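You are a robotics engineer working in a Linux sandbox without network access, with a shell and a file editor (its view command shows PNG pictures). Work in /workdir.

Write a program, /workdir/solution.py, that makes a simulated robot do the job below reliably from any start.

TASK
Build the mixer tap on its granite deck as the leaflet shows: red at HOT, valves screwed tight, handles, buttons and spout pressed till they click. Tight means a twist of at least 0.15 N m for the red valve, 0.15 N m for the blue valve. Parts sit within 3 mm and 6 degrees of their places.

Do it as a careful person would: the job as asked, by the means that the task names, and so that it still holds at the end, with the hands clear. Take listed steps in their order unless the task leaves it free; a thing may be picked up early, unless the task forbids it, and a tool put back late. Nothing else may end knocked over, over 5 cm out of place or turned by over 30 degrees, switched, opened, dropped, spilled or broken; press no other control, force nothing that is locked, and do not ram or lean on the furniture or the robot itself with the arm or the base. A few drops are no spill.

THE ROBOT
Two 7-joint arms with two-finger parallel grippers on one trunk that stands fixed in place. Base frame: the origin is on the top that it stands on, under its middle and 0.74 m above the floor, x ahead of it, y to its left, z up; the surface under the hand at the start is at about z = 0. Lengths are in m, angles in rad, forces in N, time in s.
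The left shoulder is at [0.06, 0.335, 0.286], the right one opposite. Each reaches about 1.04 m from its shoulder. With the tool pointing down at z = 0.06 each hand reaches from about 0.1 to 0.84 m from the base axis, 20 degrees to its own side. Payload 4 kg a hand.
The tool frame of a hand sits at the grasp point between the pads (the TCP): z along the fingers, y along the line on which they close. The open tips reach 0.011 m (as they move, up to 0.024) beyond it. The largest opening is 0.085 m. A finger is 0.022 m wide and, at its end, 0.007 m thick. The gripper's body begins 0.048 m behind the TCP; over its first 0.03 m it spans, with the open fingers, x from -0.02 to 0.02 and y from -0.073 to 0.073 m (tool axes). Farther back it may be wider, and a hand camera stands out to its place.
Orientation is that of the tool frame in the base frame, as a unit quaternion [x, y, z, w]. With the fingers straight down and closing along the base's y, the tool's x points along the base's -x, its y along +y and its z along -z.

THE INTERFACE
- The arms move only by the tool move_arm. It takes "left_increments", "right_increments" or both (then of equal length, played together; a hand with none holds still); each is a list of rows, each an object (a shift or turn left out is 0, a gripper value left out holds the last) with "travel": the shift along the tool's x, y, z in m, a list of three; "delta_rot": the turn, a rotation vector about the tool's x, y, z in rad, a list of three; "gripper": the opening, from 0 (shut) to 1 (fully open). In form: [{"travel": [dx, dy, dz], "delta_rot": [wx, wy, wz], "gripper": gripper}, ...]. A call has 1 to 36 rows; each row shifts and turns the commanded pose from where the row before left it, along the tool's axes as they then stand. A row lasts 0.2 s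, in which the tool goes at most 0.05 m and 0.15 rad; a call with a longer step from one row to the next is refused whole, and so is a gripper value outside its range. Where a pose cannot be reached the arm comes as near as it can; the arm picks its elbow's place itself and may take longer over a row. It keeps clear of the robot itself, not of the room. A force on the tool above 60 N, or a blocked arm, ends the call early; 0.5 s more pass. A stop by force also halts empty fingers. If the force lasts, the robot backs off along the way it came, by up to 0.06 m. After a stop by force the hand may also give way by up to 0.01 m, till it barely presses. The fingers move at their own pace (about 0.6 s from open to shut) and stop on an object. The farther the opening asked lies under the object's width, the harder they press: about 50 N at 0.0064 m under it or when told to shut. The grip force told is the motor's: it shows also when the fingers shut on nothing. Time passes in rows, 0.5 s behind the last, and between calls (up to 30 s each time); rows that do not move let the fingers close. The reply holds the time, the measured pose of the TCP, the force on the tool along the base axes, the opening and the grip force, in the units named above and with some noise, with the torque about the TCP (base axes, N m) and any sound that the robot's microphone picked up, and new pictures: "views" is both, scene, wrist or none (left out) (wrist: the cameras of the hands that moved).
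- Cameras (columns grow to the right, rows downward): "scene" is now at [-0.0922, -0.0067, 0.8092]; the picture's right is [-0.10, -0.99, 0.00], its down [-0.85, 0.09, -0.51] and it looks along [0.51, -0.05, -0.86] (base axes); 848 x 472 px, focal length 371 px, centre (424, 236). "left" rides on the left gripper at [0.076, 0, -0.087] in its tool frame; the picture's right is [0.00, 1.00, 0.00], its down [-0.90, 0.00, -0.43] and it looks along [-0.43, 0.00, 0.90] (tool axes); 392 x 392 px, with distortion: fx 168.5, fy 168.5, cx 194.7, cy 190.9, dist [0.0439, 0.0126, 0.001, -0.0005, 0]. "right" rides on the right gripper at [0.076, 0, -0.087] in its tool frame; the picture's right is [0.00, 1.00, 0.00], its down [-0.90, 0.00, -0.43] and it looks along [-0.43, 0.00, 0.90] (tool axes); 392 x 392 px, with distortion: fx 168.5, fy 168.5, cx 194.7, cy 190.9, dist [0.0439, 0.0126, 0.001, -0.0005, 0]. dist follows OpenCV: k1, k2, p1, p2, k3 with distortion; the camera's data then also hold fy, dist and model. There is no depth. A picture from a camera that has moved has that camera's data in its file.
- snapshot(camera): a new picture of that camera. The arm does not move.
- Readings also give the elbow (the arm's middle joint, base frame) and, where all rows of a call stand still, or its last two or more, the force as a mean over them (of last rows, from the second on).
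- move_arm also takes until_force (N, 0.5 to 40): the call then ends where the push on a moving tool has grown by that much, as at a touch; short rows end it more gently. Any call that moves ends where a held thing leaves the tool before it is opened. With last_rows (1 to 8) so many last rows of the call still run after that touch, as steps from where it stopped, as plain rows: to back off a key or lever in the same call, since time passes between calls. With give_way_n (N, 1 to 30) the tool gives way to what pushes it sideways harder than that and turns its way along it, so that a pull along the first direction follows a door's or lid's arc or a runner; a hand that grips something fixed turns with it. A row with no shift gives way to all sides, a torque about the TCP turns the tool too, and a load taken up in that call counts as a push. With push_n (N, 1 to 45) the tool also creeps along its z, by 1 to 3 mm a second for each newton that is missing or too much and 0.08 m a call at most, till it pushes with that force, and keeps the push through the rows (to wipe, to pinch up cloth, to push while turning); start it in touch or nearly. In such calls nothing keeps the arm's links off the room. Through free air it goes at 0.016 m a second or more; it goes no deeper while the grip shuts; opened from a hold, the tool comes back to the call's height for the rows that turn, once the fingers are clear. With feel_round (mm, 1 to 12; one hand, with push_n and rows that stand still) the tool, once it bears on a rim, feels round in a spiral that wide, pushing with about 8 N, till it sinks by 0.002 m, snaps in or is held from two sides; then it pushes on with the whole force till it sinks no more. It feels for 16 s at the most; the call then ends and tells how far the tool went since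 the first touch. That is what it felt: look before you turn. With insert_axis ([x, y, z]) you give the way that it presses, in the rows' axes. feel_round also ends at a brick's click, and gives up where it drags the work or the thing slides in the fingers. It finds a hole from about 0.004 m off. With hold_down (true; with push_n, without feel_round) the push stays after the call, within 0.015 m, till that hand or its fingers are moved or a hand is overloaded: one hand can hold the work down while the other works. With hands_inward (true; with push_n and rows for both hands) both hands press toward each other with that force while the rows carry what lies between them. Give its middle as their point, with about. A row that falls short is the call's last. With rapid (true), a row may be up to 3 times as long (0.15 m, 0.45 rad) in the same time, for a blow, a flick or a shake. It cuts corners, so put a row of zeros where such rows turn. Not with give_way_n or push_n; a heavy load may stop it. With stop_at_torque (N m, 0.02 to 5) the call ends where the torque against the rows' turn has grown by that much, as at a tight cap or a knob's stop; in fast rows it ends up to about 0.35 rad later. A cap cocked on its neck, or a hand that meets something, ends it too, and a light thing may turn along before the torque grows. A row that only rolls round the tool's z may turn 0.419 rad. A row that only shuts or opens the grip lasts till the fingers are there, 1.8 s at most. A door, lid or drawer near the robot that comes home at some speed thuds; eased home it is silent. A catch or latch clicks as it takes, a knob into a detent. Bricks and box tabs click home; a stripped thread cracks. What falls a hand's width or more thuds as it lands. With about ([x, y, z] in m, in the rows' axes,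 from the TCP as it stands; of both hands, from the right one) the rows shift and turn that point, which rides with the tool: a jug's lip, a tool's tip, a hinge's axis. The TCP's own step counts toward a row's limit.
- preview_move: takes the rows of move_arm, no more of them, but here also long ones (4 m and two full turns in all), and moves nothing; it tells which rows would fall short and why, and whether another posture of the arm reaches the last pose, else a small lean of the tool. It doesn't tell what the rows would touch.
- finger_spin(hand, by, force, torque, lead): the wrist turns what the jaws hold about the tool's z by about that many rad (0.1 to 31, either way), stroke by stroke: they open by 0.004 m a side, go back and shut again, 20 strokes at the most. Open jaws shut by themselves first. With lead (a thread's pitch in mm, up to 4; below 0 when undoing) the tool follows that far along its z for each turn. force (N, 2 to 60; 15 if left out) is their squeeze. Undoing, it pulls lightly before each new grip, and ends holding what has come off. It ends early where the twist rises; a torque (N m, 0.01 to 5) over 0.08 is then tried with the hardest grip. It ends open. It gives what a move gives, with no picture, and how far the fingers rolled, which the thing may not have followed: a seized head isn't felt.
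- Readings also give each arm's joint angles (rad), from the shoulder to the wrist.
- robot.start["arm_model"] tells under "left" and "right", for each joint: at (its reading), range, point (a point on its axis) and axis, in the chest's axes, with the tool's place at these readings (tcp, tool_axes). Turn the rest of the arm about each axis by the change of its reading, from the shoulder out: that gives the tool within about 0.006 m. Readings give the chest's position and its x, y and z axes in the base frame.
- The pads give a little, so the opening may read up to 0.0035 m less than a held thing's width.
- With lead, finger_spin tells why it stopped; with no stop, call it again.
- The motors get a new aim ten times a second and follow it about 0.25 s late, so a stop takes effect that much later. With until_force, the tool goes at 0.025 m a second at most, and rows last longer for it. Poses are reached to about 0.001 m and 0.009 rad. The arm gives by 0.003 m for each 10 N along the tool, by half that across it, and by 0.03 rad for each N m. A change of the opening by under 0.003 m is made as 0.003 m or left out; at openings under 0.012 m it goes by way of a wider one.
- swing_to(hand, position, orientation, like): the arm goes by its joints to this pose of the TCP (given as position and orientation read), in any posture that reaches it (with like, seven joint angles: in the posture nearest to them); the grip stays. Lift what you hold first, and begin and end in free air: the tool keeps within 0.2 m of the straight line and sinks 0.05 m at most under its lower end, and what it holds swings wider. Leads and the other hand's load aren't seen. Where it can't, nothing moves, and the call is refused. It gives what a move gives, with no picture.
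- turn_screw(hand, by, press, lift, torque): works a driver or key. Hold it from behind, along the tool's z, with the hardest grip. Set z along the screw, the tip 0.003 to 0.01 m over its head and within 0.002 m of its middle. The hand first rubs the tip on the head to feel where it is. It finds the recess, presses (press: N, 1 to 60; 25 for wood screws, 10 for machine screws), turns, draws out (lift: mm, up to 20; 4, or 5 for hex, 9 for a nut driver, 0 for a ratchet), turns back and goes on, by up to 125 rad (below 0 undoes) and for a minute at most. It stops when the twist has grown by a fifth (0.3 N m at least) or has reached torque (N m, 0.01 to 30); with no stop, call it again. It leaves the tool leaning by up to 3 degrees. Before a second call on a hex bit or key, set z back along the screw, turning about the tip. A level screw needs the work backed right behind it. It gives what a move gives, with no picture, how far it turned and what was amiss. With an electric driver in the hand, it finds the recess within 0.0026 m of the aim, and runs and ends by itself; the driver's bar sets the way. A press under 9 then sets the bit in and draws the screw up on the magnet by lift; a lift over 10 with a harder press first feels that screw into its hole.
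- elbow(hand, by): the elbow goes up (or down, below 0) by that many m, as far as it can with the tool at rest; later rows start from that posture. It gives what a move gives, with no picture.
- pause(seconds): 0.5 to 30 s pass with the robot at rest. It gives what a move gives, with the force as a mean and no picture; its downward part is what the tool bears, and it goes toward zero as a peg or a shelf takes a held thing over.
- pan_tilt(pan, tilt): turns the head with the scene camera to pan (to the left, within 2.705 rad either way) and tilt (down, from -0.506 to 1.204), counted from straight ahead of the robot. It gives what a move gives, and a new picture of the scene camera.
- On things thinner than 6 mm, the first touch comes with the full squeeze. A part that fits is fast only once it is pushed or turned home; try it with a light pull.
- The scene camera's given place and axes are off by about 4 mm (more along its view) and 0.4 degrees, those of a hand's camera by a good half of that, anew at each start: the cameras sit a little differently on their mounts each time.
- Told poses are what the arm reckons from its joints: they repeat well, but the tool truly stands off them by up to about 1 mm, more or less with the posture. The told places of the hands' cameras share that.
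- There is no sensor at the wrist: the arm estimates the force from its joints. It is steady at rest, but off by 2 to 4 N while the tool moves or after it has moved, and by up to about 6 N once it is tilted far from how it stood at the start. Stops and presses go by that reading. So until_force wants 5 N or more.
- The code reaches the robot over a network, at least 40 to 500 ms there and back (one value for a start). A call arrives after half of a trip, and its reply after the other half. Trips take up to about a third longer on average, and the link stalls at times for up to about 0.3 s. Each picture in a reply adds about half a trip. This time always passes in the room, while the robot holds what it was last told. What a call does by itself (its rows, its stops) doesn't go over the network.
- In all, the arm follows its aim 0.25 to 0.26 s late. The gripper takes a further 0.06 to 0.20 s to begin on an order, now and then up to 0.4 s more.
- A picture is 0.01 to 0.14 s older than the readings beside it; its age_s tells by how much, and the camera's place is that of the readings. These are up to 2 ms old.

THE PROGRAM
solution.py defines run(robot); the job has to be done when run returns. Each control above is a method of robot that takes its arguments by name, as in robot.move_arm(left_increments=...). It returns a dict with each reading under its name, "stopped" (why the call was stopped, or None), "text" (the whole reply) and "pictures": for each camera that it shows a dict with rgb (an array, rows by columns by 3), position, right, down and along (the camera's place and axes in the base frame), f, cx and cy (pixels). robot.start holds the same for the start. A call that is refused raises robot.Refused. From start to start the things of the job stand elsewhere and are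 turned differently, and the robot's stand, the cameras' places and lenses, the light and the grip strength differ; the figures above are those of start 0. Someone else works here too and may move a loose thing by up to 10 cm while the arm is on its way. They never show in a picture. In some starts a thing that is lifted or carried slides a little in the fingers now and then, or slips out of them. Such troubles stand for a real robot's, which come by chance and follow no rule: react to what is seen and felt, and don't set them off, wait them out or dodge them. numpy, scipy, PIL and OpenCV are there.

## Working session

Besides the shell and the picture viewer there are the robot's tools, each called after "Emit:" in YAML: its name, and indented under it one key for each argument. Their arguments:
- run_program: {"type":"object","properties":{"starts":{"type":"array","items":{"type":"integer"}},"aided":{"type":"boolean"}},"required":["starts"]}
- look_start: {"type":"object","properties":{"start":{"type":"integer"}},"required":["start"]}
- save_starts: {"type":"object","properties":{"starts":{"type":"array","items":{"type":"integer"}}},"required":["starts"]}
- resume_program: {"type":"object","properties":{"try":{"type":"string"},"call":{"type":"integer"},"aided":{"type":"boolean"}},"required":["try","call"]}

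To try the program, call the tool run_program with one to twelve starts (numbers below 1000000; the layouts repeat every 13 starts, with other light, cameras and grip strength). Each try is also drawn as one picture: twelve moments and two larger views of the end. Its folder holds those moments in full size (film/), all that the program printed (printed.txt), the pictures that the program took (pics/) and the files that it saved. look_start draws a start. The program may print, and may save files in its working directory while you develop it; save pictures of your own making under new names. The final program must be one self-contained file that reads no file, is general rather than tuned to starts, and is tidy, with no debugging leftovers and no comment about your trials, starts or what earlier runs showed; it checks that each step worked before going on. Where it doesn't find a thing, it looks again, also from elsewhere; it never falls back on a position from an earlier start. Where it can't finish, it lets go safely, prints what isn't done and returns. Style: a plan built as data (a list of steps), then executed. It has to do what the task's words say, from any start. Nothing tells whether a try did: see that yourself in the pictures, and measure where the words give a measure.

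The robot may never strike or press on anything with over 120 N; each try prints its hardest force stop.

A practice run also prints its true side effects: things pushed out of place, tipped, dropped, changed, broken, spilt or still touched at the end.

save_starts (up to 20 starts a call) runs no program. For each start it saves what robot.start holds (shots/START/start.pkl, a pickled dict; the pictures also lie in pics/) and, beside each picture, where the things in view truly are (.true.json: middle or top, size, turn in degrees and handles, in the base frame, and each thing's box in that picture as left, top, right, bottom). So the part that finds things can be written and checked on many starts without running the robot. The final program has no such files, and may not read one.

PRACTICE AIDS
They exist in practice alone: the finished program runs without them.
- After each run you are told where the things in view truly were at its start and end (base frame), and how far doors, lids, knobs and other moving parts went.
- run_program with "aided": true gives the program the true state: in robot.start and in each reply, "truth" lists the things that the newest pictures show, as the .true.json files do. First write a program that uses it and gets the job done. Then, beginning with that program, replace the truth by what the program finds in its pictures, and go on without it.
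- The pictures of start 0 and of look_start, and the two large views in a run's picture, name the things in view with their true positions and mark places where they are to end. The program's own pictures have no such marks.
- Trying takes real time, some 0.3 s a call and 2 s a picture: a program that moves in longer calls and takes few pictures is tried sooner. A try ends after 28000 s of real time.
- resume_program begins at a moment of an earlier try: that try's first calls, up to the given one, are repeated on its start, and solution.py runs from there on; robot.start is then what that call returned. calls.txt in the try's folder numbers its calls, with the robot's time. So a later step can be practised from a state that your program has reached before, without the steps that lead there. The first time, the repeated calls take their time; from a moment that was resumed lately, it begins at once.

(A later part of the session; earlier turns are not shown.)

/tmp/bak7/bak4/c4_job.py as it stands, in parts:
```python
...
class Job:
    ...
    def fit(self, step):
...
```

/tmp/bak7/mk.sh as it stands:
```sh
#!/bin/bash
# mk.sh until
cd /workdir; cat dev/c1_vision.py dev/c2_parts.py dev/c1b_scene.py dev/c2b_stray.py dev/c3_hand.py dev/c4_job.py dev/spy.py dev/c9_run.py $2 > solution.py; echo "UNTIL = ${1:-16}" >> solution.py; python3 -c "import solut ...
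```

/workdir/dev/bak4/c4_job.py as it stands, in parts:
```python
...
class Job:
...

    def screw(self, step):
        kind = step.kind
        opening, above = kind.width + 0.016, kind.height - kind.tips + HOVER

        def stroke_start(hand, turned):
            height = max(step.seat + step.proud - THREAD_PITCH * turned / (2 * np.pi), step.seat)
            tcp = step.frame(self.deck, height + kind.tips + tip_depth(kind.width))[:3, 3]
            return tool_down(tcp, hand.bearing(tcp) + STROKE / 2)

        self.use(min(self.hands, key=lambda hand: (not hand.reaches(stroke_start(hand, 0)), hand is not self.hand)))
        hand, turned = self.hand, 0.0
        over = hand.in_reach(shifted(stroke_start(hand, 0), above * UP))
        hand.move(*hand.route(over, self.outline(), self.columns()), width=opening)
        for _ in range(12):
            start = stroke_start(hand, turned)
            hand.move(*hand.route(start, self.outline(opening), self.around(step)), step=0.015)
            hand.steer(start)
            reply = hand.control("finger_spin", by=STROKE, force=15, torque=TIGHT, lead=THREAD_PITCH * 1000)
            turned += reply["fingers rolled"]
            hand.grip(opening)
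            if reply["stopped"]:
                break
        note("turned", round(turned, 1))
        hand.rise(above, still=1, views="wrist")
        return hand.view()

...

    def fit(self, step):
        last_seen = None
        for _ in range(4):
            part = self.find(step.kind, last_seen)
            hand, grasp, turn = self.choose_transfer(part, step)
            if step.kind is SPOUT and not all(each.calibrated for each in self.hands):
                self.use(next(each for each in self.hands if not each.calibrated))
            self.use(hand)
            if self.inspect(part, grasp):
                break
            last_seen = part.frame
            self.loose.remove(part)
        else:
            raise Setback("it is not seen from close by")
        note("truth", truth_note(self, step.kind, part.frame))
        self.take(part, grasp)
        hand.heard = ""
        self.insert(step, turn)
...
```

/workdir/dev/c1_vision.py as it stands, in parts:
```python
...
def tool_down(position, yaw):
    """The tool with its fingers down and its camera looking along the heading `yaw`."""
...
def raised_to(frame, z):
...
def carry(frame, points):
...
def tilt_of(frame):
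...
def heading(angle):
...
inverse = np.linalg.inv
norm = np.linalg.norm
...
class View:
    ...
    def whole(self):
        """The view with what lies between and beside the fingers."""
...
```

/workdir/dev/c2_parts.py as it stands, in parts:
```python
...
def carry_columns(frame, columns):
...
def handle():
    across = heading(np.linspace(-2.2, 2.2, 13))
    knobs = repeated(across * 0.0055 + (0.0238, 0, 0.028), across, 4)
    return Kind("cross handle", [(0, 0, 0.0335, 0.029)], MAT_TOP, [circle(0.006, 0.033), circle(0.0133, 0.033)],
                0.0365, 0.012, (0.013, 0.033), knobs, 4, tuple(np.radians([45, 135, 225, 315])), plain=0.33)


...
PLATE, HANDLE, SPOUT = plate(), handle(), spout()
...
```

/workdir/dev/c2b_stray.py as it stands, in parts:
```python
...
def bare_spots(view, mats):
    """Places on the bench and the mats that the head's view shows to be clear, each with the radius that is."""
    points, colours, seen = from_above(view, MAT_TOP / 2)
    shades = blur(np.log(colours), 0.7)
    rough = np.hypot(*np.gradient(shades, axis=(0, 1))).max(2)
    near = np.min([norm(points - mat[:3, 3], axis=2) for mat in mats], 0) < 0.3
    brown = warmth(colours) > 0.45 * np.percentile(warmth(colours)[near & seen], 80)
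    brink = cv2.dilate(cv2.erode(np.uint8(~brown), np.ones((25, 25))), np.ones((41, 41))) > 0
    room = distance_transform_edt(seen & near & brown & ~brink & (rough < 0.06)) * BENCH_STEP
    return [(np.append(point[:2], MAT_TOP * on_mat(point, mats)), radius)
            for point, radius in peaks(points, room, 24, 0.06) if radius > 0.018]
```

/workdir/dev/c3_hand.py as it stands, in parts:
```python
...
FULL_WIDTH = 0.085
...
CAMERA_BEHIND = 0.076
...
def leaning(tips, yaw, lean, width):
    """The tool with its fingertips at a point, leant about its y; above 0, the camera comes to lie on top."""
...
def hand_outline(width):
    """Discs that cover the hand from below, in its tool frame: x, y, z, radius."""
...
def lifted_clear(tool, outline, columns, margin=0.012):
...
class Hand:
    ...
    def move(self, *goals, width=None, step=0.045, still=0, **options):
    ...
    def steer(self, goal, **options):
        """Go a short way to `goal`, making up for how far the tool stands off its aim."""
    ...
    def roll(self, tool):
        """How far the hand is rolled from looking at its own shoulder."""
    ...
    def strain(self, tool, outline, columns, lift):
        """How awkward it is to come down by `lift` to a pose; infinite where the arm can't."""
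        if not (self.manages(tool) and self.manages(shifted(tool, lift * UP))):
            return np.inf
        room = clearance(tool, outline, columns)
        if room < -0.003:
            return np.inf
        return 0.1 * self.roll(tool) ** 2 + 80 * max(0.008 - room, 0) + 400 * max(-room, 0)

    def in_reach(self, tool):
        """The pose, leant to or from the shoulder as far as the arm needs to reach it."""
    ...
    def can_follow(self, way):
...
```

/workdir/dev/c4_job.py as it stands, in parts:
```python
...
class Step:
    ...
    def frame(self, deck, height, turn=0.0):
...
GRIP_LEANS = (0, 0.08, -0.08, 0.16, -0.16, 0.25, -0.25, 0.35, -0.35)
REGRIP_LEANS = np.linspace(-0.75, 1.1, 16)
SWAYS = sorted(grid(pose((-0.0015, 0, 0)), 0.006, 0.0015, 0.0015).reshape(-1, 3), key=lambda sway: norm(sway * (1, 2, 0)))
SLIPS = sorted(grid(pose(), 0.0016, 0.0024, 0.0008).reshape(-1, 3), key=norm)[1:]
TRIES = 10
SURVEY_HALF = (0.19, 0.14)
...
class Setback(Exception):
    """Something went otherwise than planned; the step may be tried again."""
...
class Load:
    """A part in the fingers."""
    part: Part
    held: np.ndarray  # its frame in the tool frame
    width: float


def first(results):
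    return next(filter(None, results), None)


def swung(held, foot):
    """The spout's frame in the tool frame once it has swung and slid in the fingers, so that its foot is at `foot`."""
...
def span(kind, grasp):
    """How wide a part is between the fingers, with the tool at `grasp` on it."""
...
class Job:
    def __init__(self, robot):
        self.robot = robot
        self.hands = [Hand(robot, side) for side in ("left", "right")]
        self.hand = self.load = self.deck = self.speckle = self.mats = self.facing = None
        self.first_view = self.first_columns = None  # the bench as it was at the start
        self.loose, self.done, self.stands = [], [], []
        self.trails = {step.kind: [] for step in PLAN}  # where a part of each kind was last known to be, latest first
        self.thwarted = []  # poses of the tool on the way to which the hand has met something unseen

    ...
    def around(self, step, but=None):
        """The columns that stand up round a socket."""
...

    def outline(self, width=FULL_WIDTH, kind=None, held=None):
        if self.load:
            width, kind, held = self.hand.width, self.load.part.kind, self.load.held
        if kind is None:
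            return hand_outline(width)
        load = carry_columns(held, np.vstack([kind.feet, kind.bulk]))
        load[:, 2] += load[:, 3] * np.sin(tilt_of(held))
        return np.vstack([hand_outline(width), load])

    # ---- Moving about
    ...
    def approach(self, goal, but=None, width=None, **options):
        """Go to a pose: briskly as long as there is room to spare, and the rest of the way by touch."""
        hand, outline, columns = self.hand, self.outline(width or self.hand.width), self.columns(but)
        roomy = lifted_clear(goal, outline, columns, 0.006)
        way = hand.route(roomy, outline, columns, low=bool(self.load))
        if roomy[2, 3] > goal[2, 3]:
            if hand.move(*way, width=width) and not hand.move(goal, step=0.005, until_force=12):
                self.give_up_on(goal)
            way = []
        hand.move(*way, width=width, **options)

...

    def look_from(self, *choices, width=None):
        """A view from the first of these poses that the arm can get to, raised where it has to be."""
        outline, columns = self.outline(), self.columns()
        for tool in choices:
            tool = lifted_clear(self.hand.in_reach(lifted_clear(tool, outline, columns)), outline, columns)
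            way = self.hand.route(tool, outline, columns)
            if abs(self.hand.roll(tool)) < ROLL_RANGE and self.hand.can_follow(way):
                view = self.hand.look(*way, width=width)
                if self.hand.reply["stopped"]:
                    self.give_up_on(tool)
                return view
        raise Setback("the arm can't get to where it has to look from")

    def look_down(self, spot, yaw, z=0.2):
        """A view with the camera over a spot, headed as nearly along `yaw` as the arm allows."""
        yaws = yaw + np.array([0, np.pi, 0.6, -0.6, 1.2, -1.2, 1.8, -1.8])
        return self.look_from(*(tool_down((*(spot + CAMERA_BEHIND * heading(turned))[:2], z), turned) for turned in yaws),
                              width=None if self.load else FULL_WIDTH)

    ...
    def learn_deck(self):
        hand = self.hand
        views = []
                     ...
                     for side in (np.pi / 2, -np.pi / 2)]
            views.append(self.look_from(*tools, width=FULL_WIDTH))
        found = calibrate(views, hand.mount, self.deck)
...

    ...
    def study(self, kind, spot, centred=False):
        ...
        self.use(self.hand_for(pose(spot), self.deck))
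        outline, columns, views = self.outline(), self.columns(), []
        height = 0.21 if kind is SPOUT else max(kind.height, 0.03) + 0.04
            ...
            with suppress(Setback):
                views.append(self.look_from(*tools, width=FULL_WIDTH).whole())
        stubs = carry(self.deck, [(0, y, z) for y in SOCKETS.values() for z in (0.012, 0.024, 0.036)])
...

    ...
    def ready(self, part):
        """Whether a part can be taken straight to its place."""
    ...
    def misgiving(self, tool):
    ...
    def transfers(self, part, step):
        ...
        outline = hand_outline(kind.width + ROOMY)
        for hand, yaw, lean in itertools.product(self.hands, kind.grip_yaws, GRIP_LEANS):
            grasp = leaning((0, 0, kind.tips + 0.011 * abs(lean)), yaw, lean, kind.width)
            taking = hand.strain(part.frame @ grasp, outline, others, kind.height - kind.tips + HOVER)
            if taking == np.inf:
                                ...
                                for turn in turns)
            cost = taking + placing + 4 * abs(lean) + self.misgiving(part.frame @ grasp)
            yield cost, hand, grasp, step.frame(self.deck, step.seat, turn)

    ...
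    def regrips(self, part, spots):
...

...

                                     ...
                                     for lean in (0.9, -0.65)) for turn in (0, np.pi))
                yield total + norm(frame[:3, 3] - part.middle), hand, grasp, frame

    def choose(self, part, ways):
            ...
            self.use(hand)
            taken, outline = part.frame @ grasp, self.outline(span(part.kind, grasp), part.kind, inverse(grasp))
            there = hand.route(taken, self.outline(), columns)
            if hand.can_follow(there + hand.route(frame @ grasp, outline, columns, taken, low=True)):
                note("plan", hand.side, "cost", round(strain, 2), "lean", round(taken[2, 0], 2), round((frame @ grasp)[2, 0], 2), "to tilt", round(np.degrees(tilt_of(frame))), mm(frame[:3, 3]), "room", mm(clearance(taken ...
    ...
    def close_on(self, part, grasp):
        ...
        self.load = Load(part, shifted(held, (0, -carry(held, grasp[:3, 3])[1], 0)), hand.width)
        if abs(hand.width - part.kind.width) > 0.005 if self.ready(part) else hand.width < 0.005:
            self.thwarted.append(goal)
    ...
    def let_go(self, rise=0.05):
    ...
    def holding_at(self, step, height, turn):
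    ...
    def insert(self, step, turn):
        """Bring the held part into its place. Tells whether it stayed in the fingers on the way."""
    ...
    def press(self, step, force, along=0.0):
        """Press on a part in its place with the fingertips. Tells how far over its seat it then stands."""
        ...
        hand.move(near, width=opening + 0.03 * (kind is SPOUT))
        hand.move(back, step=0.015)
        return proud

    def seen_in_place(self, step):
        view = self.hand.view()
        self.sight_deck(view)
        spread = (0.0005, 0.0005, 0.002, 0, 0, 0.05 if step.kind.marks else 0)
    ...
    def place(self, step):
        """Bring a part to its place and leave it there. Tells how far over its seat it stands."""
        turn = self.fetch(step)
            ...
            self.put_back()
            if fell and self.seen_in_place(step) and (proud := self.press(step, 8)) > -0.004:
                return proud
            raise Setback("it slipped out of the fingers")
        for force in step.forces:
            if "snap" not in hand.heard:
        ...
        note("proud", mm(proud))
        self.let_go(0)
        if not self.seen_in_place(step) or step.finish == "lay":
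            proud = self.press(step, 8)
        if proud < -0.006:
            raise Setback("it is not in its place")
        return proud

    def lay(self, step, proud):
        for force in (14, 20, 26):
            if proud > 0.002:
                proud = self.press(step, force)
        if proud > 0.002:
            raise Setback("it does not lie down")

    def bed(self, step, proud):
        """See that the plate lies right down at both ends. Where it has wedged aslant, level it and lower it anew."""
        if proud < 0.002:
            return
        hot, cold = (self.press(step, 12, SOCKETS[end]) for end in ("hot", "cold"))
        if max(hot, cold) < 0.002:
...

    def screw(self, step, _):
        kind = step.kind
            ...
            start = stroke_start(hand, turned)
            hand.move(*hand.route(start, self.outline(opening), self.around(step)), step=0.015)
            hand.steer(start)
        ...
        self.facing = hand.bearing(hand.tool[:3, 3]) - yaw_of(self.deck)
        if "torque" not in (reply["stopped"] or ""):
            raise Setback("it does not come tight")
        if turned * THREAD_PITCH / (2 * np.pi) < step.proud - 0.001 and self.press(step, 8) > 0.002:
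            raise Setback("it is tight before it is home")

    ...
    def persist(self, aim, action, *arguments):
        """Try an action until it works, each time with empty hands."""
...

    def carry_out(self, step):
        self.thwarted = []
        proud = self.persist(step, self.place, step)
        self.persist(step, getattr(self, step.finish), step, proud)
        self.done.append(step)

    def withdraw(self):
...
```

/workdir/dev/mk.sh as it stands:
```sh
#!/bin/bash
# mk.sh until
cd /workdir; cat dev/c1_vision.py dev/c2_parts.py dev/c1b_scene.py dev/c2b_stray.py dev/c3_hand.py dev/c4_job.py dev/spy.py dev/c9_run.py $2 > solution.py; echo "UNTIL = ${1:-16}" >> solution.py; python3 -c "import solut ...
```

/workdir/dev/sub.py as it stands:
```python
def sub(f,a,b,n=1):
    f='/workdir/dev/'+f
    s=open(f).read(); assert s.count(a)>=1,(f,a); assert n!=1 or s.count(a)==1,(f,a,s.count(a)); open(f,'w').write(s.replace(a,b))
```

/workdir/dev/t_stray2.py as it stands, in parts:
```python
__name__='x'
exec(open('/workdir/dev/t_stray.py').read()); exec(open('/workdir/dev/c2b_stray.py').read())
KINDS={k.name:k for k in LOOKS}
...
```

```bash
cd /workdir; cat > dev/ed1.py <<'E'
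import sys; sys.path.insert(0,'/workdir/dev')
from sub import sub
J='/workdir/dev/c4_job.py'
sub(J,'''    def outline(self, width=FULL_WIDTH, kind=None, held=None):
        if self.load:
            width, kind, held = self.hand.width, self.load.part.kind, self.load.held
        if kind is None:
            return hand_outline(width)
        load = carry_columns(held, np.vstack([kind.feet, kind.bulk]))
        load[:, 2] += load[:, 3] * np.sin(tilt_of(held))
        return np.vstack([hand_outline(width), load])
''','''    def outline(self, width=None):
        """The hand with its load, or with its fingers at an opening."""
        return self.load.outline if self.load else hand_outline(self.hand.width if width is None else width)

    def route(self, goal, columns, width=None):
        """A way for the hand, on which its fingers may be going to another opening."""
        widths = [None] if width is None else np.linspace(self.hand.width, width, 3)
        return self.hand.route(goal, np.vstack([self.outline(each) for each in widths]), columns, low=bool(self.load))
''')
sub(J,'''    held: np.ndarray  # its frame in the tool frame
    width: float
''','''    held: np.ndarray  # its frame in the tool frame
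    width: float

    @property
    def outline(self):
        discs = carry_columns(self.held, np.vstack([self.part.kind.feet, self.part.kind.bulk]))
        discs[:, 2] += discs[:, 3] * np.sin(tilt_of(self.held))
        return np.vstack([hand_outline(self.width), discs])
''')
sub(J,'''        hand, outline, columns = self.hand, self.outline(width or self.hand.width), self.columns(but)
        roomy = lifted_clear(goal, outline, columns, 0.006)
        way = hand.route(roomy, outline, columns, low=bool(self.load))
''','''        hand, columns = self.hand, self.columns(but)
        roomy = lifted_clear(goal, self.outline(width), columns, 0.006)
        way = self.route(roomy, columns, width)
''')
sub(J,'''    def look_from(self, *choices, width=None):
        """A view from the first of these poses that the arm can get to, raised where it has to be."""
        outline, columns = self.outline(), self.columns()
        for tool in choices:
            tool = lifted_clear(self.hand.in_reach(lifted_clear(tool, outline, columns)), outline, columns)
            way = self.hand.route(tool, outline, columns)
''','''    def look_from(self, *choices):
        """A view from the first of these poses that the arm can get to, raised where it has to be."""
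        width = None if self.load else FULL_WIDTH
        outline, columns = self.outline(width), self.columns()
        for tool in choices:
            tool = lifted_clear(self.hand.in_reach(lifted_clear(tool, outline, columns)), outline, columns)
            way = self.route(tool, columns, width)
''')
sub(J,'''        return self.look_from(*(tool_down((*(spot + CAMERA_BEHIND * heading(turned))[:2], z), turned) for turned in yaws),
                              width=None if self.load else FULL_WIDTH)''','''        return self.look_from(*(raised_to(tool_down(spot + CAMERA_BEHIND * heading(each), each), z) for each in yaws))''')
sub(J,"views.append(self.look_from(*tools, width=FULL_WIDTH))","views.append(self.look_from(*tools))")
sub(J,"views.append(self.look_from(*tools, width=FULL_WIDTH).whole())","views.append(self.look_from(*tools).whole())")
sub(J,"outline, columns, views = self.outline(), self.columns(), []","outline, columns, views = hand_outline(FULL_WIDTH), self.columns(), []")
sub(J,'''            taken, outline = part.frame @ grasp, self.outline(span(part.kind, grasp), part.kind, inverse(grasp))
            there = hand.route(taken, self.outline(), columns)
            if hand.can_follow(there + hand.route(frame @ grasp, outline, columns, taken, low=True)):''','''            taken, load = part.frame @ grasp, Load(part, inverse(grasp), span(part.kind, grasp))
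            there = self.route(taken, columns, FULL_WIDTH)
            if hand.can_follow(there + hand.route(frame @ grasp, load.outline, columns, taken, low=True)):''')
sub(J,"hand.move(*hand.route(start, self.outline(opening), self.around(step)), step=0.015)","hand.move(*self.route(start, self.around(step)), step=0.015)")
# grips along the plate
sub(J,'''        for hand, yaw, lean in itertools.product(self.hands, kind.grip_yaws, GRIP_LEANS):
            grasp = leaning((0, 0, kind.tips + 0.011 * abs(lean)), yaw, lean, kind.width)
''','''        shifts = PLATE_GRIPS if kind is PLATE else (0,)
        for hand, yaw, lean, along in itertools.product(self.hands, kind.grip_yaws, GRIP_LEANS, shifts):
            grasp = leaning((0, along, kind.tips + 0.011 * abs(lean)), yaw, lean, kind.width)
''')
sub(J,"cost = taking + placing + 4 * abs(lean) + self.misgiving(part.frame @ grasp)","cost = taking + placing + 4 * abs(lean) + 200 * abs(along) + self.misgiving(part.frame @ grasp)")
sub(J,"REGRIP_LEANS =","PLATE_GRIPS = (0, 0.01, -0.01, 0.02, -0.02, 0.04, -0.04)  # along it from its middle\nREGRIP_LEANS =")
sub(J,"yield total + norm(frame[:3, 3] - part.middle), hand, grasp, frame","yield total + 6 * norm(frame[:3, 3] - part.middle), hand, grasp, frame")
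sub(J,"if abs(hand.width - part.kind.width) > 0.005 if self.ready(part) else hand.width < 0.005:","if not (-0.0045 < hand.width - part.kind.width < 0.0028 if self.ready(part) else hand.width > 0.005):")
H='/workdir/dev/c3_hand.py'
sub(H,'''        if room < -0.003:
            return np.inf
        return 0.1 * self.roll(tool) ** 2 + 80 * max(0.008 - room, 0) + 400 * max(-room, 0)''','''        if room < -0.01:
            return np.inf
        return 0.1 * self.roll(tool) ** 2 + 80 * max(0.008 - room, 0) + 400 * max(-room, 0) + 15 * (room < -0.003)''')
sub('/workdir/dev/c2_parts.py',"tuple(np.radians([45, 135, 225, 315])), plain=0.33)","tuple(np.radians([45, 135, 225, 315])), plain=0.38)")
sub('/workdir/dev/c2b_stray.py',"    near = np.min([norm(points - mat[:3, 3], axis=2) for mat in mats], 0) < 0.3\n","    near = np.any([(abs(carry(inverse(mat), points)[..., :2]) < (0.17, 0.28)).all(2) for mat in mats], 0)\n")
# presence is told by touch
sub(J,'''        hand.move(back, step=0.015)
        return proud
''','''        hand.move(back, step=0.015)
        self.proud = proud if proud > -0.0055 or "snap" in hand.heard else None
        if self.proud is None:
            raise Setback("it is not in its place")
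        return proud
''')
sub(J,'''        """Bring a part to its place and leave it there. Tells how far over its seat it stands."""''','''        """Bring a part to its place and leave it there."""''')
sub(J,'''            if fell and self.seen_in_place(step) and (proud := self.press(step, 8)) > -0.004:
                return proud
            raise Setback("it slipped out of the fingers")
''','''            if fell and self.seen_in_place(step):
                return self.press(step, 8)
            raise Setback("it slipped out of the fingers")
''')
sub(J,'''        if not self.seen_in_place(step) or step.finish == "lay":
            proud = self.press(step, 8)
        if proud < -0.006:
            raise Setback("it is not in its place")
        return proud

    def lay(self, step, proud):
        for force in (14, 20, 26):
            if proud > 0.002:
                proud = self.press(step, force)
        if proud > 0.002:
            raise Setback("it does not lie down")

    def bed(self, step, proud):
        """See that the plate lies right down at both ends. Where it has wedged aslant, level it and lower it anew."""
        if proud < 0.002:
            return
''','''        self.proud = proud
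        if not self.seen_in_place(step) or step.finish in ("lay", "bed"):
            self.press(step, 8)

    def lay(self, step):
        for force in (14, 20, 26):
            if self.proud > 0.002:
                self.press(step, force)
        if self.proud > 0.002:
            raise Setback("it does not lie down")

    def bed(self, step):
        """See that the plate lies right down at both ends. Where it has wedged aslant, level it and lower it anew."""
        if self.proud < 0.002:
            return
''')
sub(J,'''        self.let_go(0)
        raise Setback("it does not lie down")

    def click(self, step, _):''','''        self.let_go(0)
        self.press(step, 8)
        self.lay(step)

    def click(self, step):''')
sub(J,"def screw(self, step, _):","def screw(self, step):")
sub(J,'''        if "torque" not in (reply["stopped"] or ""):
            raise Setback("it does not come tight")
''','''        if "torque" not in (reply["stopped"] or ""):
            self.press(step, 8)
            raise Setback("it does not come tight")
''')
sub(J,'''    def carry_out(self, step):
        self.thwarted = []
        proud = self.persist(step, self.place, step)
        self.persist(step, getattr(self, step.finish), step, proud)
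        self.done.append(step)
''','''    def fit(self, step):
        if self.proud is None:
            self.place(step)
        getattr(self, step.finish)(step)

    def carry_out(self, step):
        self.thwarted, self.proud = [], None
        self.persist(step, self.fit, step)
        self.done.append(step)
''')
sub(J,"        self.thwarted = []  # poses","        self.proud = None  # how far the present step's part stands over its seat, once it is in its place\n        self.thwarted = []  # poses")
sub(J,"TRIES = 10","TRIES = 14")
E
python3 dev/ed1.py; grep -n "outline(" dev/c4_job.py dev/x7*.py; grep -n "def raised_to" -A4 dev/c1_vision.py; grep -n "def tool_down" -A5 dev/c1_vision.py
```

```text
dev/c4_job.py:191:    def outline(self, width=FULL_WIDTH, kind=None, held=None):
dev/c4_job.py:195:            return hand_outline(width)
dev/c4_job.py:198:        return np.vstack([hand_outline(width), load])
dev/c4_job.py:218:        hand, outline, columns = self.hand, self.outline(width or self.hand.width), self.columns(but)
dev/c4_job.py:234:        outline, columns = self.outline(), self.columns()
dev/c4_job.py:330:        outline, columns, views = self.outline(), self.columns(), []
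dev/c4_job.py:454:        outline = hand_outline(kind.width + ROOMY)
dev/c4_job.py:482:            return hand.strain(tool, hand_outline(width + SNUG), others, 0.05)
dev/c4_job.py:503:            taken, outline = part.frame @ grasp, self.outline(span(part.kind, grasp), part.kind, inverse(grasp))
dev/c4_job.py:504:            there = hand.route(taken, self.outline(), columns)
dev/c4_job.py:506:                note("plan", hand.side, "cost", round(strain, 2), "lean", round(taken[2, 0], 2), round((frame @ grasp)[2, 0], 2), "to tilt", round(np.degrees(tilt_of(frame))), mm(frame[:3, 3]), "room", mm(clearance(taken, hand_outline(part.kind.width + ROOMY), columns)))
dev/c4_job.py:816:            hand.move(*hand.route(start, self.outline(opening), self.around(step)), step=0.015)
dev/x7.py:16:        rows = rows_along([hand.aim, *hand.route(over, self.outline(), self.columns(), low=True)], 0.045)
dev/x7s.py:16:        rows = rows_along([hand.aim, *hand.route(over, self.outline(), self.columns(), low=True)], 0.045)
40:def raised_to(frame, z):
41-    return shifted(frame, (z - frame[2, 3]) * UP)
42-
43-
44-def carry(frame, points):
31:def tool_down(position, yaw):
32-    """The tool with its fingers down and its camera looking along the heading `yaw`."""
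33-    return upright(position, yaw) @ DOWNWARD
34-
35-
36-def shifted(frame, shift):Traceback (most recent call last):
  File "/workdir/dev/ed1.py", line 4, in <module>
    sub(J,'''    def outline(self, width=FULL_WIDTH, kind=None, held=None):
    ~~~^^^^^^^^^^^^^^^^^^^^^^^^^^^^^^^^^^^^^^^^^^^^^^^^^^^^^^^^^^^^^^^^^^^^
            if self.load:
            ^^^^^^^^^^^^^
    ...<13 lines>...
            return self.hand.route(goal, np.vstack([self.outline(each) for each in widths]), columns, low=bool(self.load))
            ^^^^^^^^^^^^^^^^^^^^^^^^^^^^^^^^^^^^^^^^^^^^^^^^^^^^^^^^^^^^^^^^^^^^^^^^^^^^^^^^^^^^^^^^^^^^^^^^^^^^^^^^^^^^^^
    ''')
    ^^^^
  File "/workdir/dev/sub.py", line 3, in sub
    s=open(f).read(); assert s.count(a)>=1,(f,a); assert n!=1 or s.count(a)==1,(f,a,s.count(a)); open(f,'w').write(s.replace(a,b))
      ~~~~^^^
FileNotFoundError: [Errno 2] No such file or directory: '/workdir/dev//workdir/dev/c4_job.py'
```

```bash
cd /workdir; sed -i "s#'/workdir/dev/c#'c#" dev/ed1.py; cat >> dev/ed1.py <<'E'
sub(J,'''        if max(hot, cold) < 0.002:
            return
''','''        self.proud = max(hot, cold)
        if self.proud < 0.002:
            return
''')
sub(J,"self.hand.steer(self.holding_at(step, max(hot, cold), 0), step=0.002, until_force=20)","self.hand.steer(self.holding_at(step, self.proud, 0), step=0.002, until_force=20)")
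sub(J,'''        self.press(step, 8)
        self.lay(step)
''','''        self.press(step, 8)
        self.bed(step)
''') if 0 else None
sub(J,'''        self.press(step, 8)
        self.lay(step)
''','''        if self.press(step, 8) > 0.002:
            raise Setback("it does not lie down")
''')
E
python3 dev/ed1.py && dev/mk.sh && grep -n "outline(" dev/c4_job.py | cut -c1-150
```

```text
80:    def outline(self):
83:        return np.vstack([hand_outline(self.width), discs])
199:    def outline(self, width=None):
201:        return self.load.outline if self.load else hand_outline(self.hand.width if width is None else width)
206:        return self.hand.route(goal, np.vstack([self.outline(each) for each in widths]), columns, low=bool(self.load))
227:        roomy = lifted_clear(goal, self.outline(width), columns, 0.006)
243:        outline, columns = self.outline(width), self.columns()
338:        outline, columns, views = hand_outline(FULL_WIDTH), self.columns(), []
462:        outline = hand_outline(kind.width + ROOMY)
491:            return hand.strain(tool, hand_outline(width + SNUG), others, 0.05)
515:                note("plan", hand.side, "cost", round(strain, 2), "lean", round(taken[2, 0], 2), round((frame @ grasp)[2, 0], 2), "to tilt", round
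```

Emit:
run_program:
  starts: [73,74,75,76,77,78]

```text
start 73: the program ran to its end; ended at 940 s after 447 calls; force stops 0; side effects: none; picture: runs/033_start73/film.png
truly, at the start (base frame, m): granite tap deck middle [0.487, -0.025, 0.062], turned 85.0 degrees; cover plate middle [0.421, -0.403, 0.022], turned -178.0 degrees; flat rosette middle [0.528, -0.268, 0.014], turned 92.0 degrees; bell shroud middle [0.566, 0.216, 0.024], turned 92.0 degrees; spline sleeve middle [0.563, 0.284, 0.017], turned 92.0 degrees; flat rosette middle [0.453, -0.271, 0.014], turned 92.0 degrees; bell shroud middle [0.496, 0.214, 0.024], turned 92.0 degrees; spline sleeve middle [0.503, 0.282, 0.017], turned 92.0 degrees; tall spout collar middle [0.372, -0.285, 0.024], turned 92.0 degrees; spout bush middle [0.303, -0.322, 0.014], turned 92.0 degrees; red valve middle [0.459, -0.336, 0.04], turned 92.0 degrees; cross handle middle [0.42, 0.219, 0.026], turned 92.0 degrees; red button middle [0.501, 0.347, 0.018], turned 92.0 degrees; blue valve middle [0.529, -0.334, 0.04], turned 92.0 degrees; cross handle middle [0.34, 0.216, 0.026], turned 92.0 degrees; blue button middle [0.558, 0.349, 0.018], turned 92.0 degrees
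truly, at the end (base frame, m): granite tap deck middle [0.487, -0.025, 0.062], turned 85.0 degrees; cover plate middle [0.487, -0.025, 0.078], turned -95.0 degrees; flat rosette middle [0.48, -0.116, 0.088], turned 174.0 degrees; bell shroud middle [0.48, -0.115, 0.108], turned 24.0 degrees; flat rosette middle [0.495, 0.064, 0.088], turned 174.0 degrees; bell shroud middle [0.495, 0.064, 0.108], turned -3.0 degrees; tall spout collar middle [0.486, -0.026, 0.098], turned 54.0 degrees; spout bush middle [0.487, -0.025, 0.118], turned 54.0 degrees; cross handle middle [0.479, -0.115, 0.14], turned 85.0 degrees; red button middle [0.479, -0.115, 0.159], turned -5.0 degrees; cross handle middle [0.495, 0.064, 0.14], turned 85.0 degrees; blue button middle [0.495, 0.064, 0.159], turned -6.0 degrees; swan neck spout middle [0.529, -0.029, 0.184], turned 85.0 degrees; valve board middle [0.419, -0.338, 0.012], turned 92.0 degrees

start 74: the program ran to its end; ended at 974 s after 483 calls; force stops 0; side effects: none; picture: runs/033_start74/film.png
truly, at the start (base frame, m): granite tap deck middle [0.452, -0.141, 0.062], turned 128.0 degrees; cover plate middle [0.722, -0.363, 0.022], turned -133.0 degrees; flat rosette middle [0.701, -0.192, 0.014], turned 137.0 degrees; bell shroud middle [0.387, 0.129, 0.024], turned 135.0 degrees; spline sleeve middle [0.339, 0.177, 0.017], turned 135.0 degrees; flat rosette middle [0.651, -0.247, 0.014], turned 137.0 degrees; bell shroud middle [0.338, 0.079, 0.024], turned 135.0 degrees; spline sleeve middle [0.297, 0.134, 0.017], turned 135.0 degrees; tall spout collar middle [0.603, -0.315, 0.024], turned 137.0 degrees; spout bush middle [0.582, -0.39, 0.014], turned 137.0 degrees; red valve middle [0.701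, -0.289, 0.04], turned 137.0 degrees; cross handle middle [0.279, 0.032, 0.026], turned 135.0 degrees; red button middle [0.251, 0.18, 0.018], turned 135.0 degrees; blue valve middle [0.749, -0.238, 0.04], turned 137.0 degrees; cross handle middle [0.223, -0.025, 0.026], turned 135.0 degrees; blue button middle [0.291, 0.221, 0.018], turned 135.0 degrees
truly, at the end (base frame, m): granite tap deck middle [0.452, -0.141, 0.062], turned 128.0 degrees; cover plate middle [0.453, -0.141, 0.078], turned 128.0 degrees; flat rosette middle [0.508, -0.213, 0.088], turned 67.0 degrees; bell shroud middle [0.508, -0.212, 0.108], turned 37.0 degrees; flat rosette middle [0.397, -0.069, 0.088], turned -147.0 degrees; bell shroud middle [0.397, -0.07, 0.108], turned 147.0 degrees; tall spout collar middle [0.453, -0.141, 0.098], turned 128.0 degrees; spout bush middle [0.452, -0.141, 0.118], turned 127.0 degrees; cross handle middle [0.508, -0.212, 0.14], turned 38.0 degrees; red button middle [0.508, -0.212, 0.159], turned 8.0 degrees; cross handle middle [0.397, -0.07, 0.14], turned 127.0 degrees; blue button middle [0.397, -0.07, 0.159], turned 158.0 degrees; swan neck spout middle [0.486, -0.116, 0.184], turned 127.0 degrees; mixer tap leaflet middle [0.26, -0.293, 0.133], turned 134.0 degrees

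start 75: the program ran to its end; ended at 861 s after 427 calls; force stops 0; side effects: none; picture: runs/033_start75/film.png
truly, at the start (base frame, m): granite tap deck middle [0.475, 0.042, 0.062], turned 93.0 degrees; cover plate middle [0.505, -0.333, 0.022], turned 176.0 degrees; flat rosette middle [0.626, -0.211, 0.014], turned 86.0 degrees; bell shroud middle [0.614, 0.273, 0.024], turned 89.0 degrees; spline sleeve middle [0.616, 0.341, 0.017], turned 89.0 degrees; flat rosette middle [0.552, -0.205, 0.014], turned 86.0 degrees; bell shroud middle [0.544, 0.275, 0.024], turned 89.0 degrees; spline sleeve middle [0.556, 0.342, 0.017], turned 89.0 degrees; tall spout collar middle [0.469, -0.21, 0.024], turned 86.0 degrees; spout bush middle [0.397, -0.239, 0.014], turned 86.0 degrees; red valve middle [0.55, -0.271, 0.04], turned 86.0 degrees; cross handle middle [0.469, 0.285, 0.026], turned 89.0 degrees; red button middle [0.557, 0.407, 0.018], turned 89.0 degrees; blue valve middle [0.619, -0.276, 0.04], turned 86.0 degrees; cross handle middle [0.389, 0.287, 0.026], turned 89.0 degrees; blue button middle [0.614, 0.406, 0.018], turned 89.0 degrees
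truly, at the end (base frame, m): granite tap deck middle [0.475, 0.042, 0.062], turned 93.0 degrees; cover plate middle [0.475, 0.042, 0.078], turned -87.0 degrees; flat rosette middle [0.48, -0.047, 0.088], turned 151.0 degrees; bell shroud middle [0.479, -0.047, 0.108], turned 1.0 degrees; flat rosette middle [0.472, 0.132, 0.088], turned 151.0 degrees; bell shroud middle [0.471, 0.132, 0.108], turned 1.0 degrees; tall spout collar middle [0.476, 0.041, 0.098], turned 61.0 degrees; cross handle middle [0.479, -0.048, 0.14], turned 92.0 degrees; red button middle [0.479, -0.048, 0.159], turned 1.0 degrees; cross handle middle [0.471, 0.132, 0.14], turned 92.0 degrees; blue button middle [0.471, 0.132, 0.159], turned 1.0 degrees; swan neck spout middle [0.517, 0.044, 0.184], turned 92.0 degrees; handle board middle [0.5, 0.344, 0.016], turned 89.0 degrees

start 76: the program ran to its end; ended at 1031 s after 425 calls; force stops 0; side effects: none; picture: runs/033_start76/film.png
truly, at the start (base frame, m): granite tap deck middle [0.484, -0.128, 0.062], turned 128.0 degrees; cover plate middle [0.692, -0.405, 0.022], turned -137.0 degrees; flat rosette middle [0.684, -0.232, 0.014], turned 133.0 degrees; bell shroud middle [0.387, 0.058, 0.024], turned 135.0 degrees; spline sleeve middle [0.339, 0.106, 0.017], turned 135.0 degrees; flat rosette middle [0.629, -0.284, 0.014], turned 133.0 degrees; bell shroud middle [0.338, 0.009, 0.024], turned 135.0 degrees; spline sleeve middle [0.297, 0.064, 0.017], turned 135.0 degrees; tall spout collar middle [0.577, -0.348, 0.024], turned 133.0 degrees; spout bush middle [0.551, -0.422, 0.014], turned 133.0 degrees; red valve middle [0.677, -0.33, 0.04], turned 133.0 degrees; cross handle middle [0.279,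 -0.039, 0.026], turned 135.0 degrees; red button middle [0.251, 0.11, 0.018], turned 135.0 degrees; blue valve middle [0.728, -0.282, 0.04], turned 133.0 degrees; cross handle middle [0.223, -0.095, 0.026], turned 135.0 degrees; blue button middle [0.291, 0.15, 0.018], turned 135.0 degrees
truly, at the end (base frame, m): granite tap deck middle [0.484, -0.128, 0.062], turned 128.0 degrees; cover plate middle [0.483, -0.128, 0.078], turned 128.0 degrees; flat rosette middle [0.538, -0.199, 0.088], turned 68.0 degrees; bell shroud middle [0.539, -0.199, 0.108], turned -22.0 degrees; flat rosette middle [0.429, -0.056, 0.088], turned 129.0 degrees; bell shroud middle [0.429, -0.057, 0.108], turned 127.0 degrees; tall spout collar middle [0.484, -0.128, 0.098], turned 99.0 degrees; spout bush middle [0.483, -0.128, 0.118], turned 129.0 degrees; cross handle middle [0.538, -0.2, 0.14], turned 127.0 degrees; red button middle [0.538, -0.2, 0.159], turned 8.0 degrees; cross handle middle [0.429, -0.057, 0.14], turned 37.0 degrees; blue button middle [0.429, -0.057, 0.159], turned 38.0 degrees; swan neck spout middle [0.517, -0.102, 0.184], turned 127.0 degrees; mixer tap leaflet middle [0.318, -0.463, 0.133], turned 135.0 degrees

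start 77: the program ran to its end; ended at 848 s after 421 calls; force stops 0; side effects: none; picture: runs/033_start77/film.png
truly, at the start (base frame, m): granite tap deck middle [0.427, -0.119, 0.062], turned 126.0 degrees; cover plate middle [0.721, -0.336, 0.022], turned -131.0 degrees; flat rosette middle [0.696, -0.165, 0.014], turned 139.0 degrees; bell shroud middle [0.373, 0.136, 0.024], turned 135.0 degrees; spline sleeve middle [0.325, 0.184, 0.017], turned 135.0 degrees; flat rosette middle [0.647, -0.221, 0.014], turned 139.0 degrees; bell shroud middle [0.323, 0.087, 0.024], turned 135.0 degrees; spline sleeve middle [0.282, 0.142, 0.017], turned 135.0 degrees; tall spout collar middle [0.601, -0.29, 0.024], turned 139.0 degrees; spout bush middle [0.581, -0.366, 0.014], turned 139.0 degrees; red valve middle [0.698, -0.263, 0.04], turned 139.0 degrees; cross handle middle [0.264, 0.04, 0.026], turned 135.0 degrees; red button middle [0.237, 0.189, 0.018], turned 135.0 degrees; blue valve middle [0.744, -0.21, 0.04], turned 139.0 degrees; cross handle middle [0.207, -0.016, 0.026], turned 135.0 degrees; blue button middle [0.277, 0.229, 0.018], turned 135.0 degrees
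truly, at the end (base frame, m): granite tap deck middle [0.427, -0.119, 0.062], turned 126.0 degrees; cover plate middle [0.427, -0.119, 0.078], turned 126.0 degrees; flat rosette middle [0.481, -0.191, 0.088], turned 115.0 degrees; bell shroud middle [0.48, -0.191, 0.108], turned 66.0 degrees; flat rosette middle [0.374, -0.046, 0.088], turned -125.0 degrees; bell shroud middle [0.374, -0.046, 0.108], turned -174.0 degrees; tall spout collar middle [0.427, -0.118, 0.098], turned 115.0 degrees; spout bush middle [0.427, -0.118, 0.118], turned 115.0 degrees; cross handle middle [0.481, -0.191, 0.14], turned 37.0 degrees; red button middle [0.481, -0.191, 0.159], turned 36.0 degrees; cross handle middle [0.374, -0.046, 0.14], turned 126.0 degrees; blue button middle [0.374, -0.046, 0.159], turned 156.0 degrees; swan neck spout middle [0.461, -0.094, 0.184], turned 126.0 degrees; mixer tap leaflet middle [0.328, -0.352, 0.133], turned 135.0 degrees

start 78: the program ran to its end; ended at 883 s after 437 calls; force stops 0; side effects: none; picture: runs/033_start78/film.png
truly, at the start (base frame, m): granite tap deck middle [0.437, -0.135, 0.062], turned 124.0 degrees; cover plate middle [0.725, -0.352, 0.022], turned -139.0 degrees; flat rosette middle [0.723, -0.18, 0.014], turned 131.0 degrees; bell shroud middle [0.368, 0.144, 0.024], turned 133.0 degrees; spline sleeve middle [0.322, 0.193, 0.017], turned 133.0 degrees; flat rosette middle [0.667, -0.229, 0.014], turned 131.0 degrees; bell shroud middle [0.317, 0.096, 0.024], turned 133.0 degrees; spline sleeve middle [0.278, 0.152, 0.017], turned 133.0 degrees; tall spout collar middle [0.612, -0.291, 0.024], turned 131.0 degrees; spout bush middle [0.582, -0.363, 0.014], turned 131.0 degrees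; red valve middle [0.712, -0.277, 0.04], turned 131.0 degrees; cross handle middle [0.257, 0.05, 0.026], turned 133.0 degrees; red button middle [0.234, 0.199, 0.018], turned 133.0 degrees; blue valve middle [0.765, -0.231, 0.04], turned 131.0 degrees; cross handle middle [0.199, -0.005, 0.026], turned 133.0 degrees; blue button middle [0.275, 0.239, 0.018], turned 133.0 degrees
truly, at the end (base frame, m): granite tap deck middle [0.437, -0.135, 0.062], turned 125.0 degrees; cover plate middle [0.437, -0.134, 0.078], turned 125.0 degrees; flat rosette middle [0.489, -0.209, 0.088], turned 94.0 degrees; bell shroud middle [0.488, -0.209, 0.108], turned 66.0 degrees; flat rosette middle [0.387, -0.061, 0.088], turned -147.0 degrees; bell shroud middle [0.387, -0.06, 0.108], turned 156.0 degrees; tall spout collar middle [0.437, -0.134, 0.098], turned 94.0 degrees; spout bush middle [0.437, -0.134, 0.118], turned 124.0 degrees; cross handle middle [0.488, -0.209, 0.14], turned 35.0 degrees; red button middle [0.488, -0.209, 0.159], turned 35.0 degrees; cross handle middle [0.386, -0.061, 0.14], turned 125.0 degrees; blue button middle [0.386, -0.061, 0.159], turned 156.0 degrees; swan neck spout middle [0.473, -0.111, 0.184], turned 124.0 degrees; mixer tap leaflet middle [0.334, -0.363, 0.133], turned 133.0 degrees
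```

```bash
cd /workdir; dev/rec.sh 033 300 10 | grep -v "^$"; grep -h "SETBACK" runs/033*/trace.txt | sort | uniq -c
```

```text
#### runs/033_start73/trace.txt 5 snaps
 !it is not where it was s.43@0 s.45@0 P(l c0.12 l0.0,-0 t0)
#### runs/033_start74/trace.txt 5 snaps
 !it is not where it was s.0@90 s.14@17 s.5@0 P(l c0 l0.0,0 t0) !it is not where it was P(l c0.77 l0.05,-0 t0)
#### runs/033_start75/trace.txt 5 snaps
#### runs/033_start76/trace.txt 5 snaps
#### runs/033_start77/trace.txt 5 snaps
#### runs/033_start78/trace.txt 5 snaps
      3 SETBACK it is not where it was
```

View /workdir/runs/033_start76/film.png

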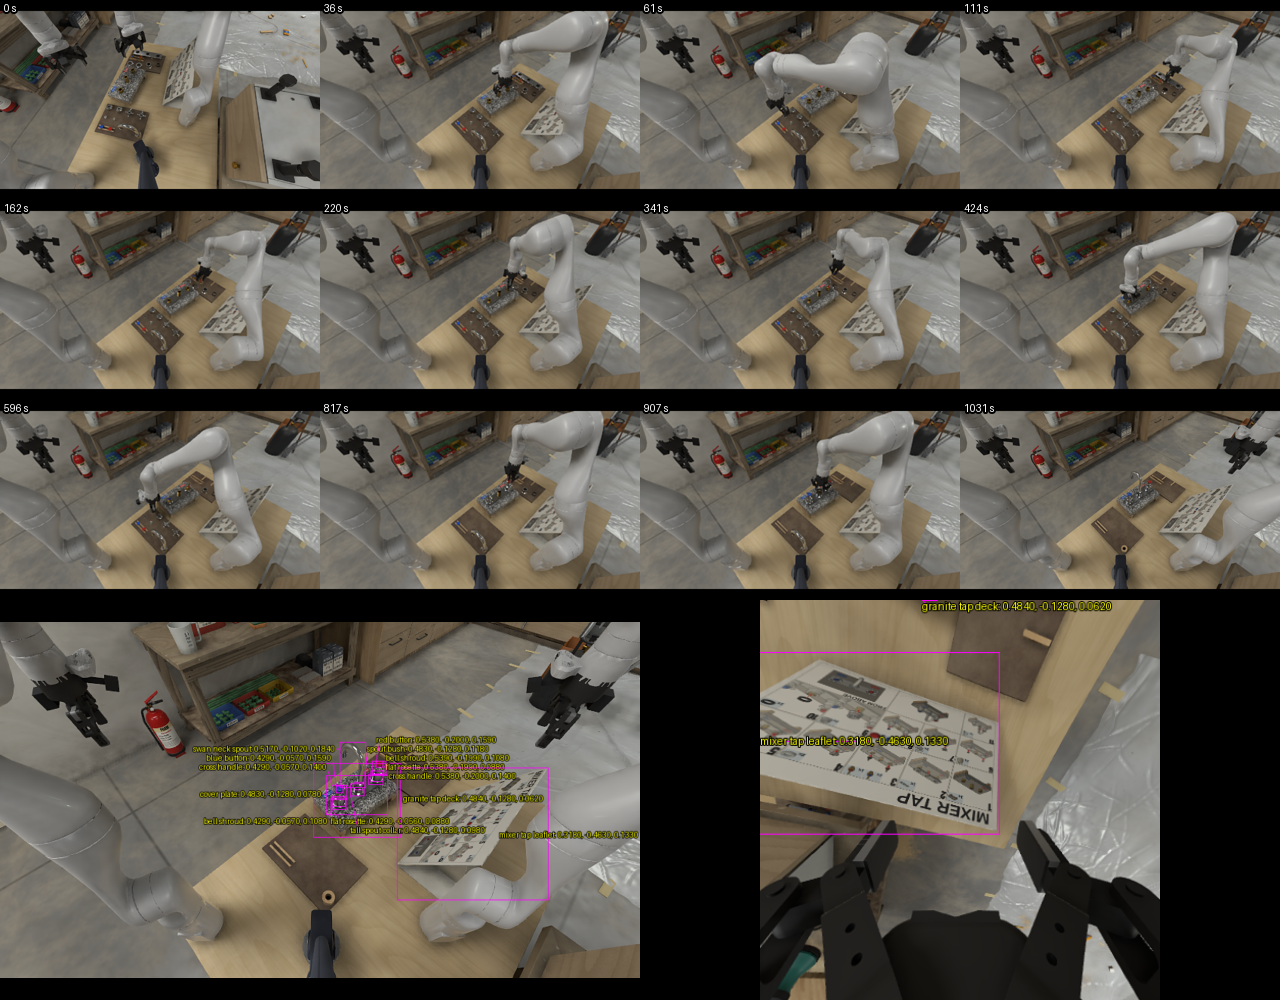

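```bash
cd /workdir; for s in 73 74; do grep -n -B5 -A14 "SETBACK" runs/033_start$s/trace.txt | grep "=====\|SETB\|^[0-9]*.A \|^[0-9]*.B \|study\|plan\|new" | cut -c1-150; done
```

```text
304-===== shroud (cold)
305-plan left cost 0.13 lean 0.0 -0.0 to tilt 0 [495.4  63.4  93.6] room 20.9
307-A [1.8 3.2 0. ] r[0. 0. 0.] 0.32
308:SETBACK it is not where it was
313-study [498.  212.6   0. ] 4 (np.float64(0.43), 0, array([530.9, 255.9,  25.9]), '')
318-study [530.9 255.9   0. ] 4 (np.float64(0.45), 0, array([530.9, 256. ,  26.1]), '')
319-plan left cost 0.12 lean 0.0 -0.0 to tilt 0 [495.4  63.4  93.6] room 8.0
321-A [0.  0.4 0.1] r[0. 0. 0.] 0.89
301-===== shroud (cold)
302-plan right cost 0.21 lean 0.0 0.0 to tilt 0 [397.7 -69.6  93.4] room 20.6
304-A [ 0.6 -2.4  0. ] r[0. 0. 0.] 0.2
305:SETBACK it is not where it was
310-study [337.7  79.    0. ] 4 (np.float64(0.0), 90, array([359.9, 148.3,  50.8]), '')
316-study [ 508.4 -211.5   73.4] 4 (np.float64(0.14), 17, array([ 505.2, -238.4,  124.4]), '')
613-A [ 2.1 -1.3  0.5] r[ 0.3 -1.3 22.1] 0.41
615-B [ 0.3  0.4 -0.2] r[ 0.5  0.1 -0. ] 0.33 AB [ 0.1  0.5 -0.1] r[ 2.  -0.3 -5.6] 0.42
616:SETBACK it is not where it was
623-plan left cost 0.77 lean 0.05 -0.0 to tilt 0 [ 452.4 -140.5  104.4] room 76.5
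626-A [-0.5 -0.2 -0.3] r[-0.3  0.1  4.8] 0.67
628-B [ 1.  -0.  -0.2] r[-0.4  0.1  0.3] 0.47 AB [ 0.  -0.2 -0.2] r[-1.2 -0.2  1.6] 0.61
```

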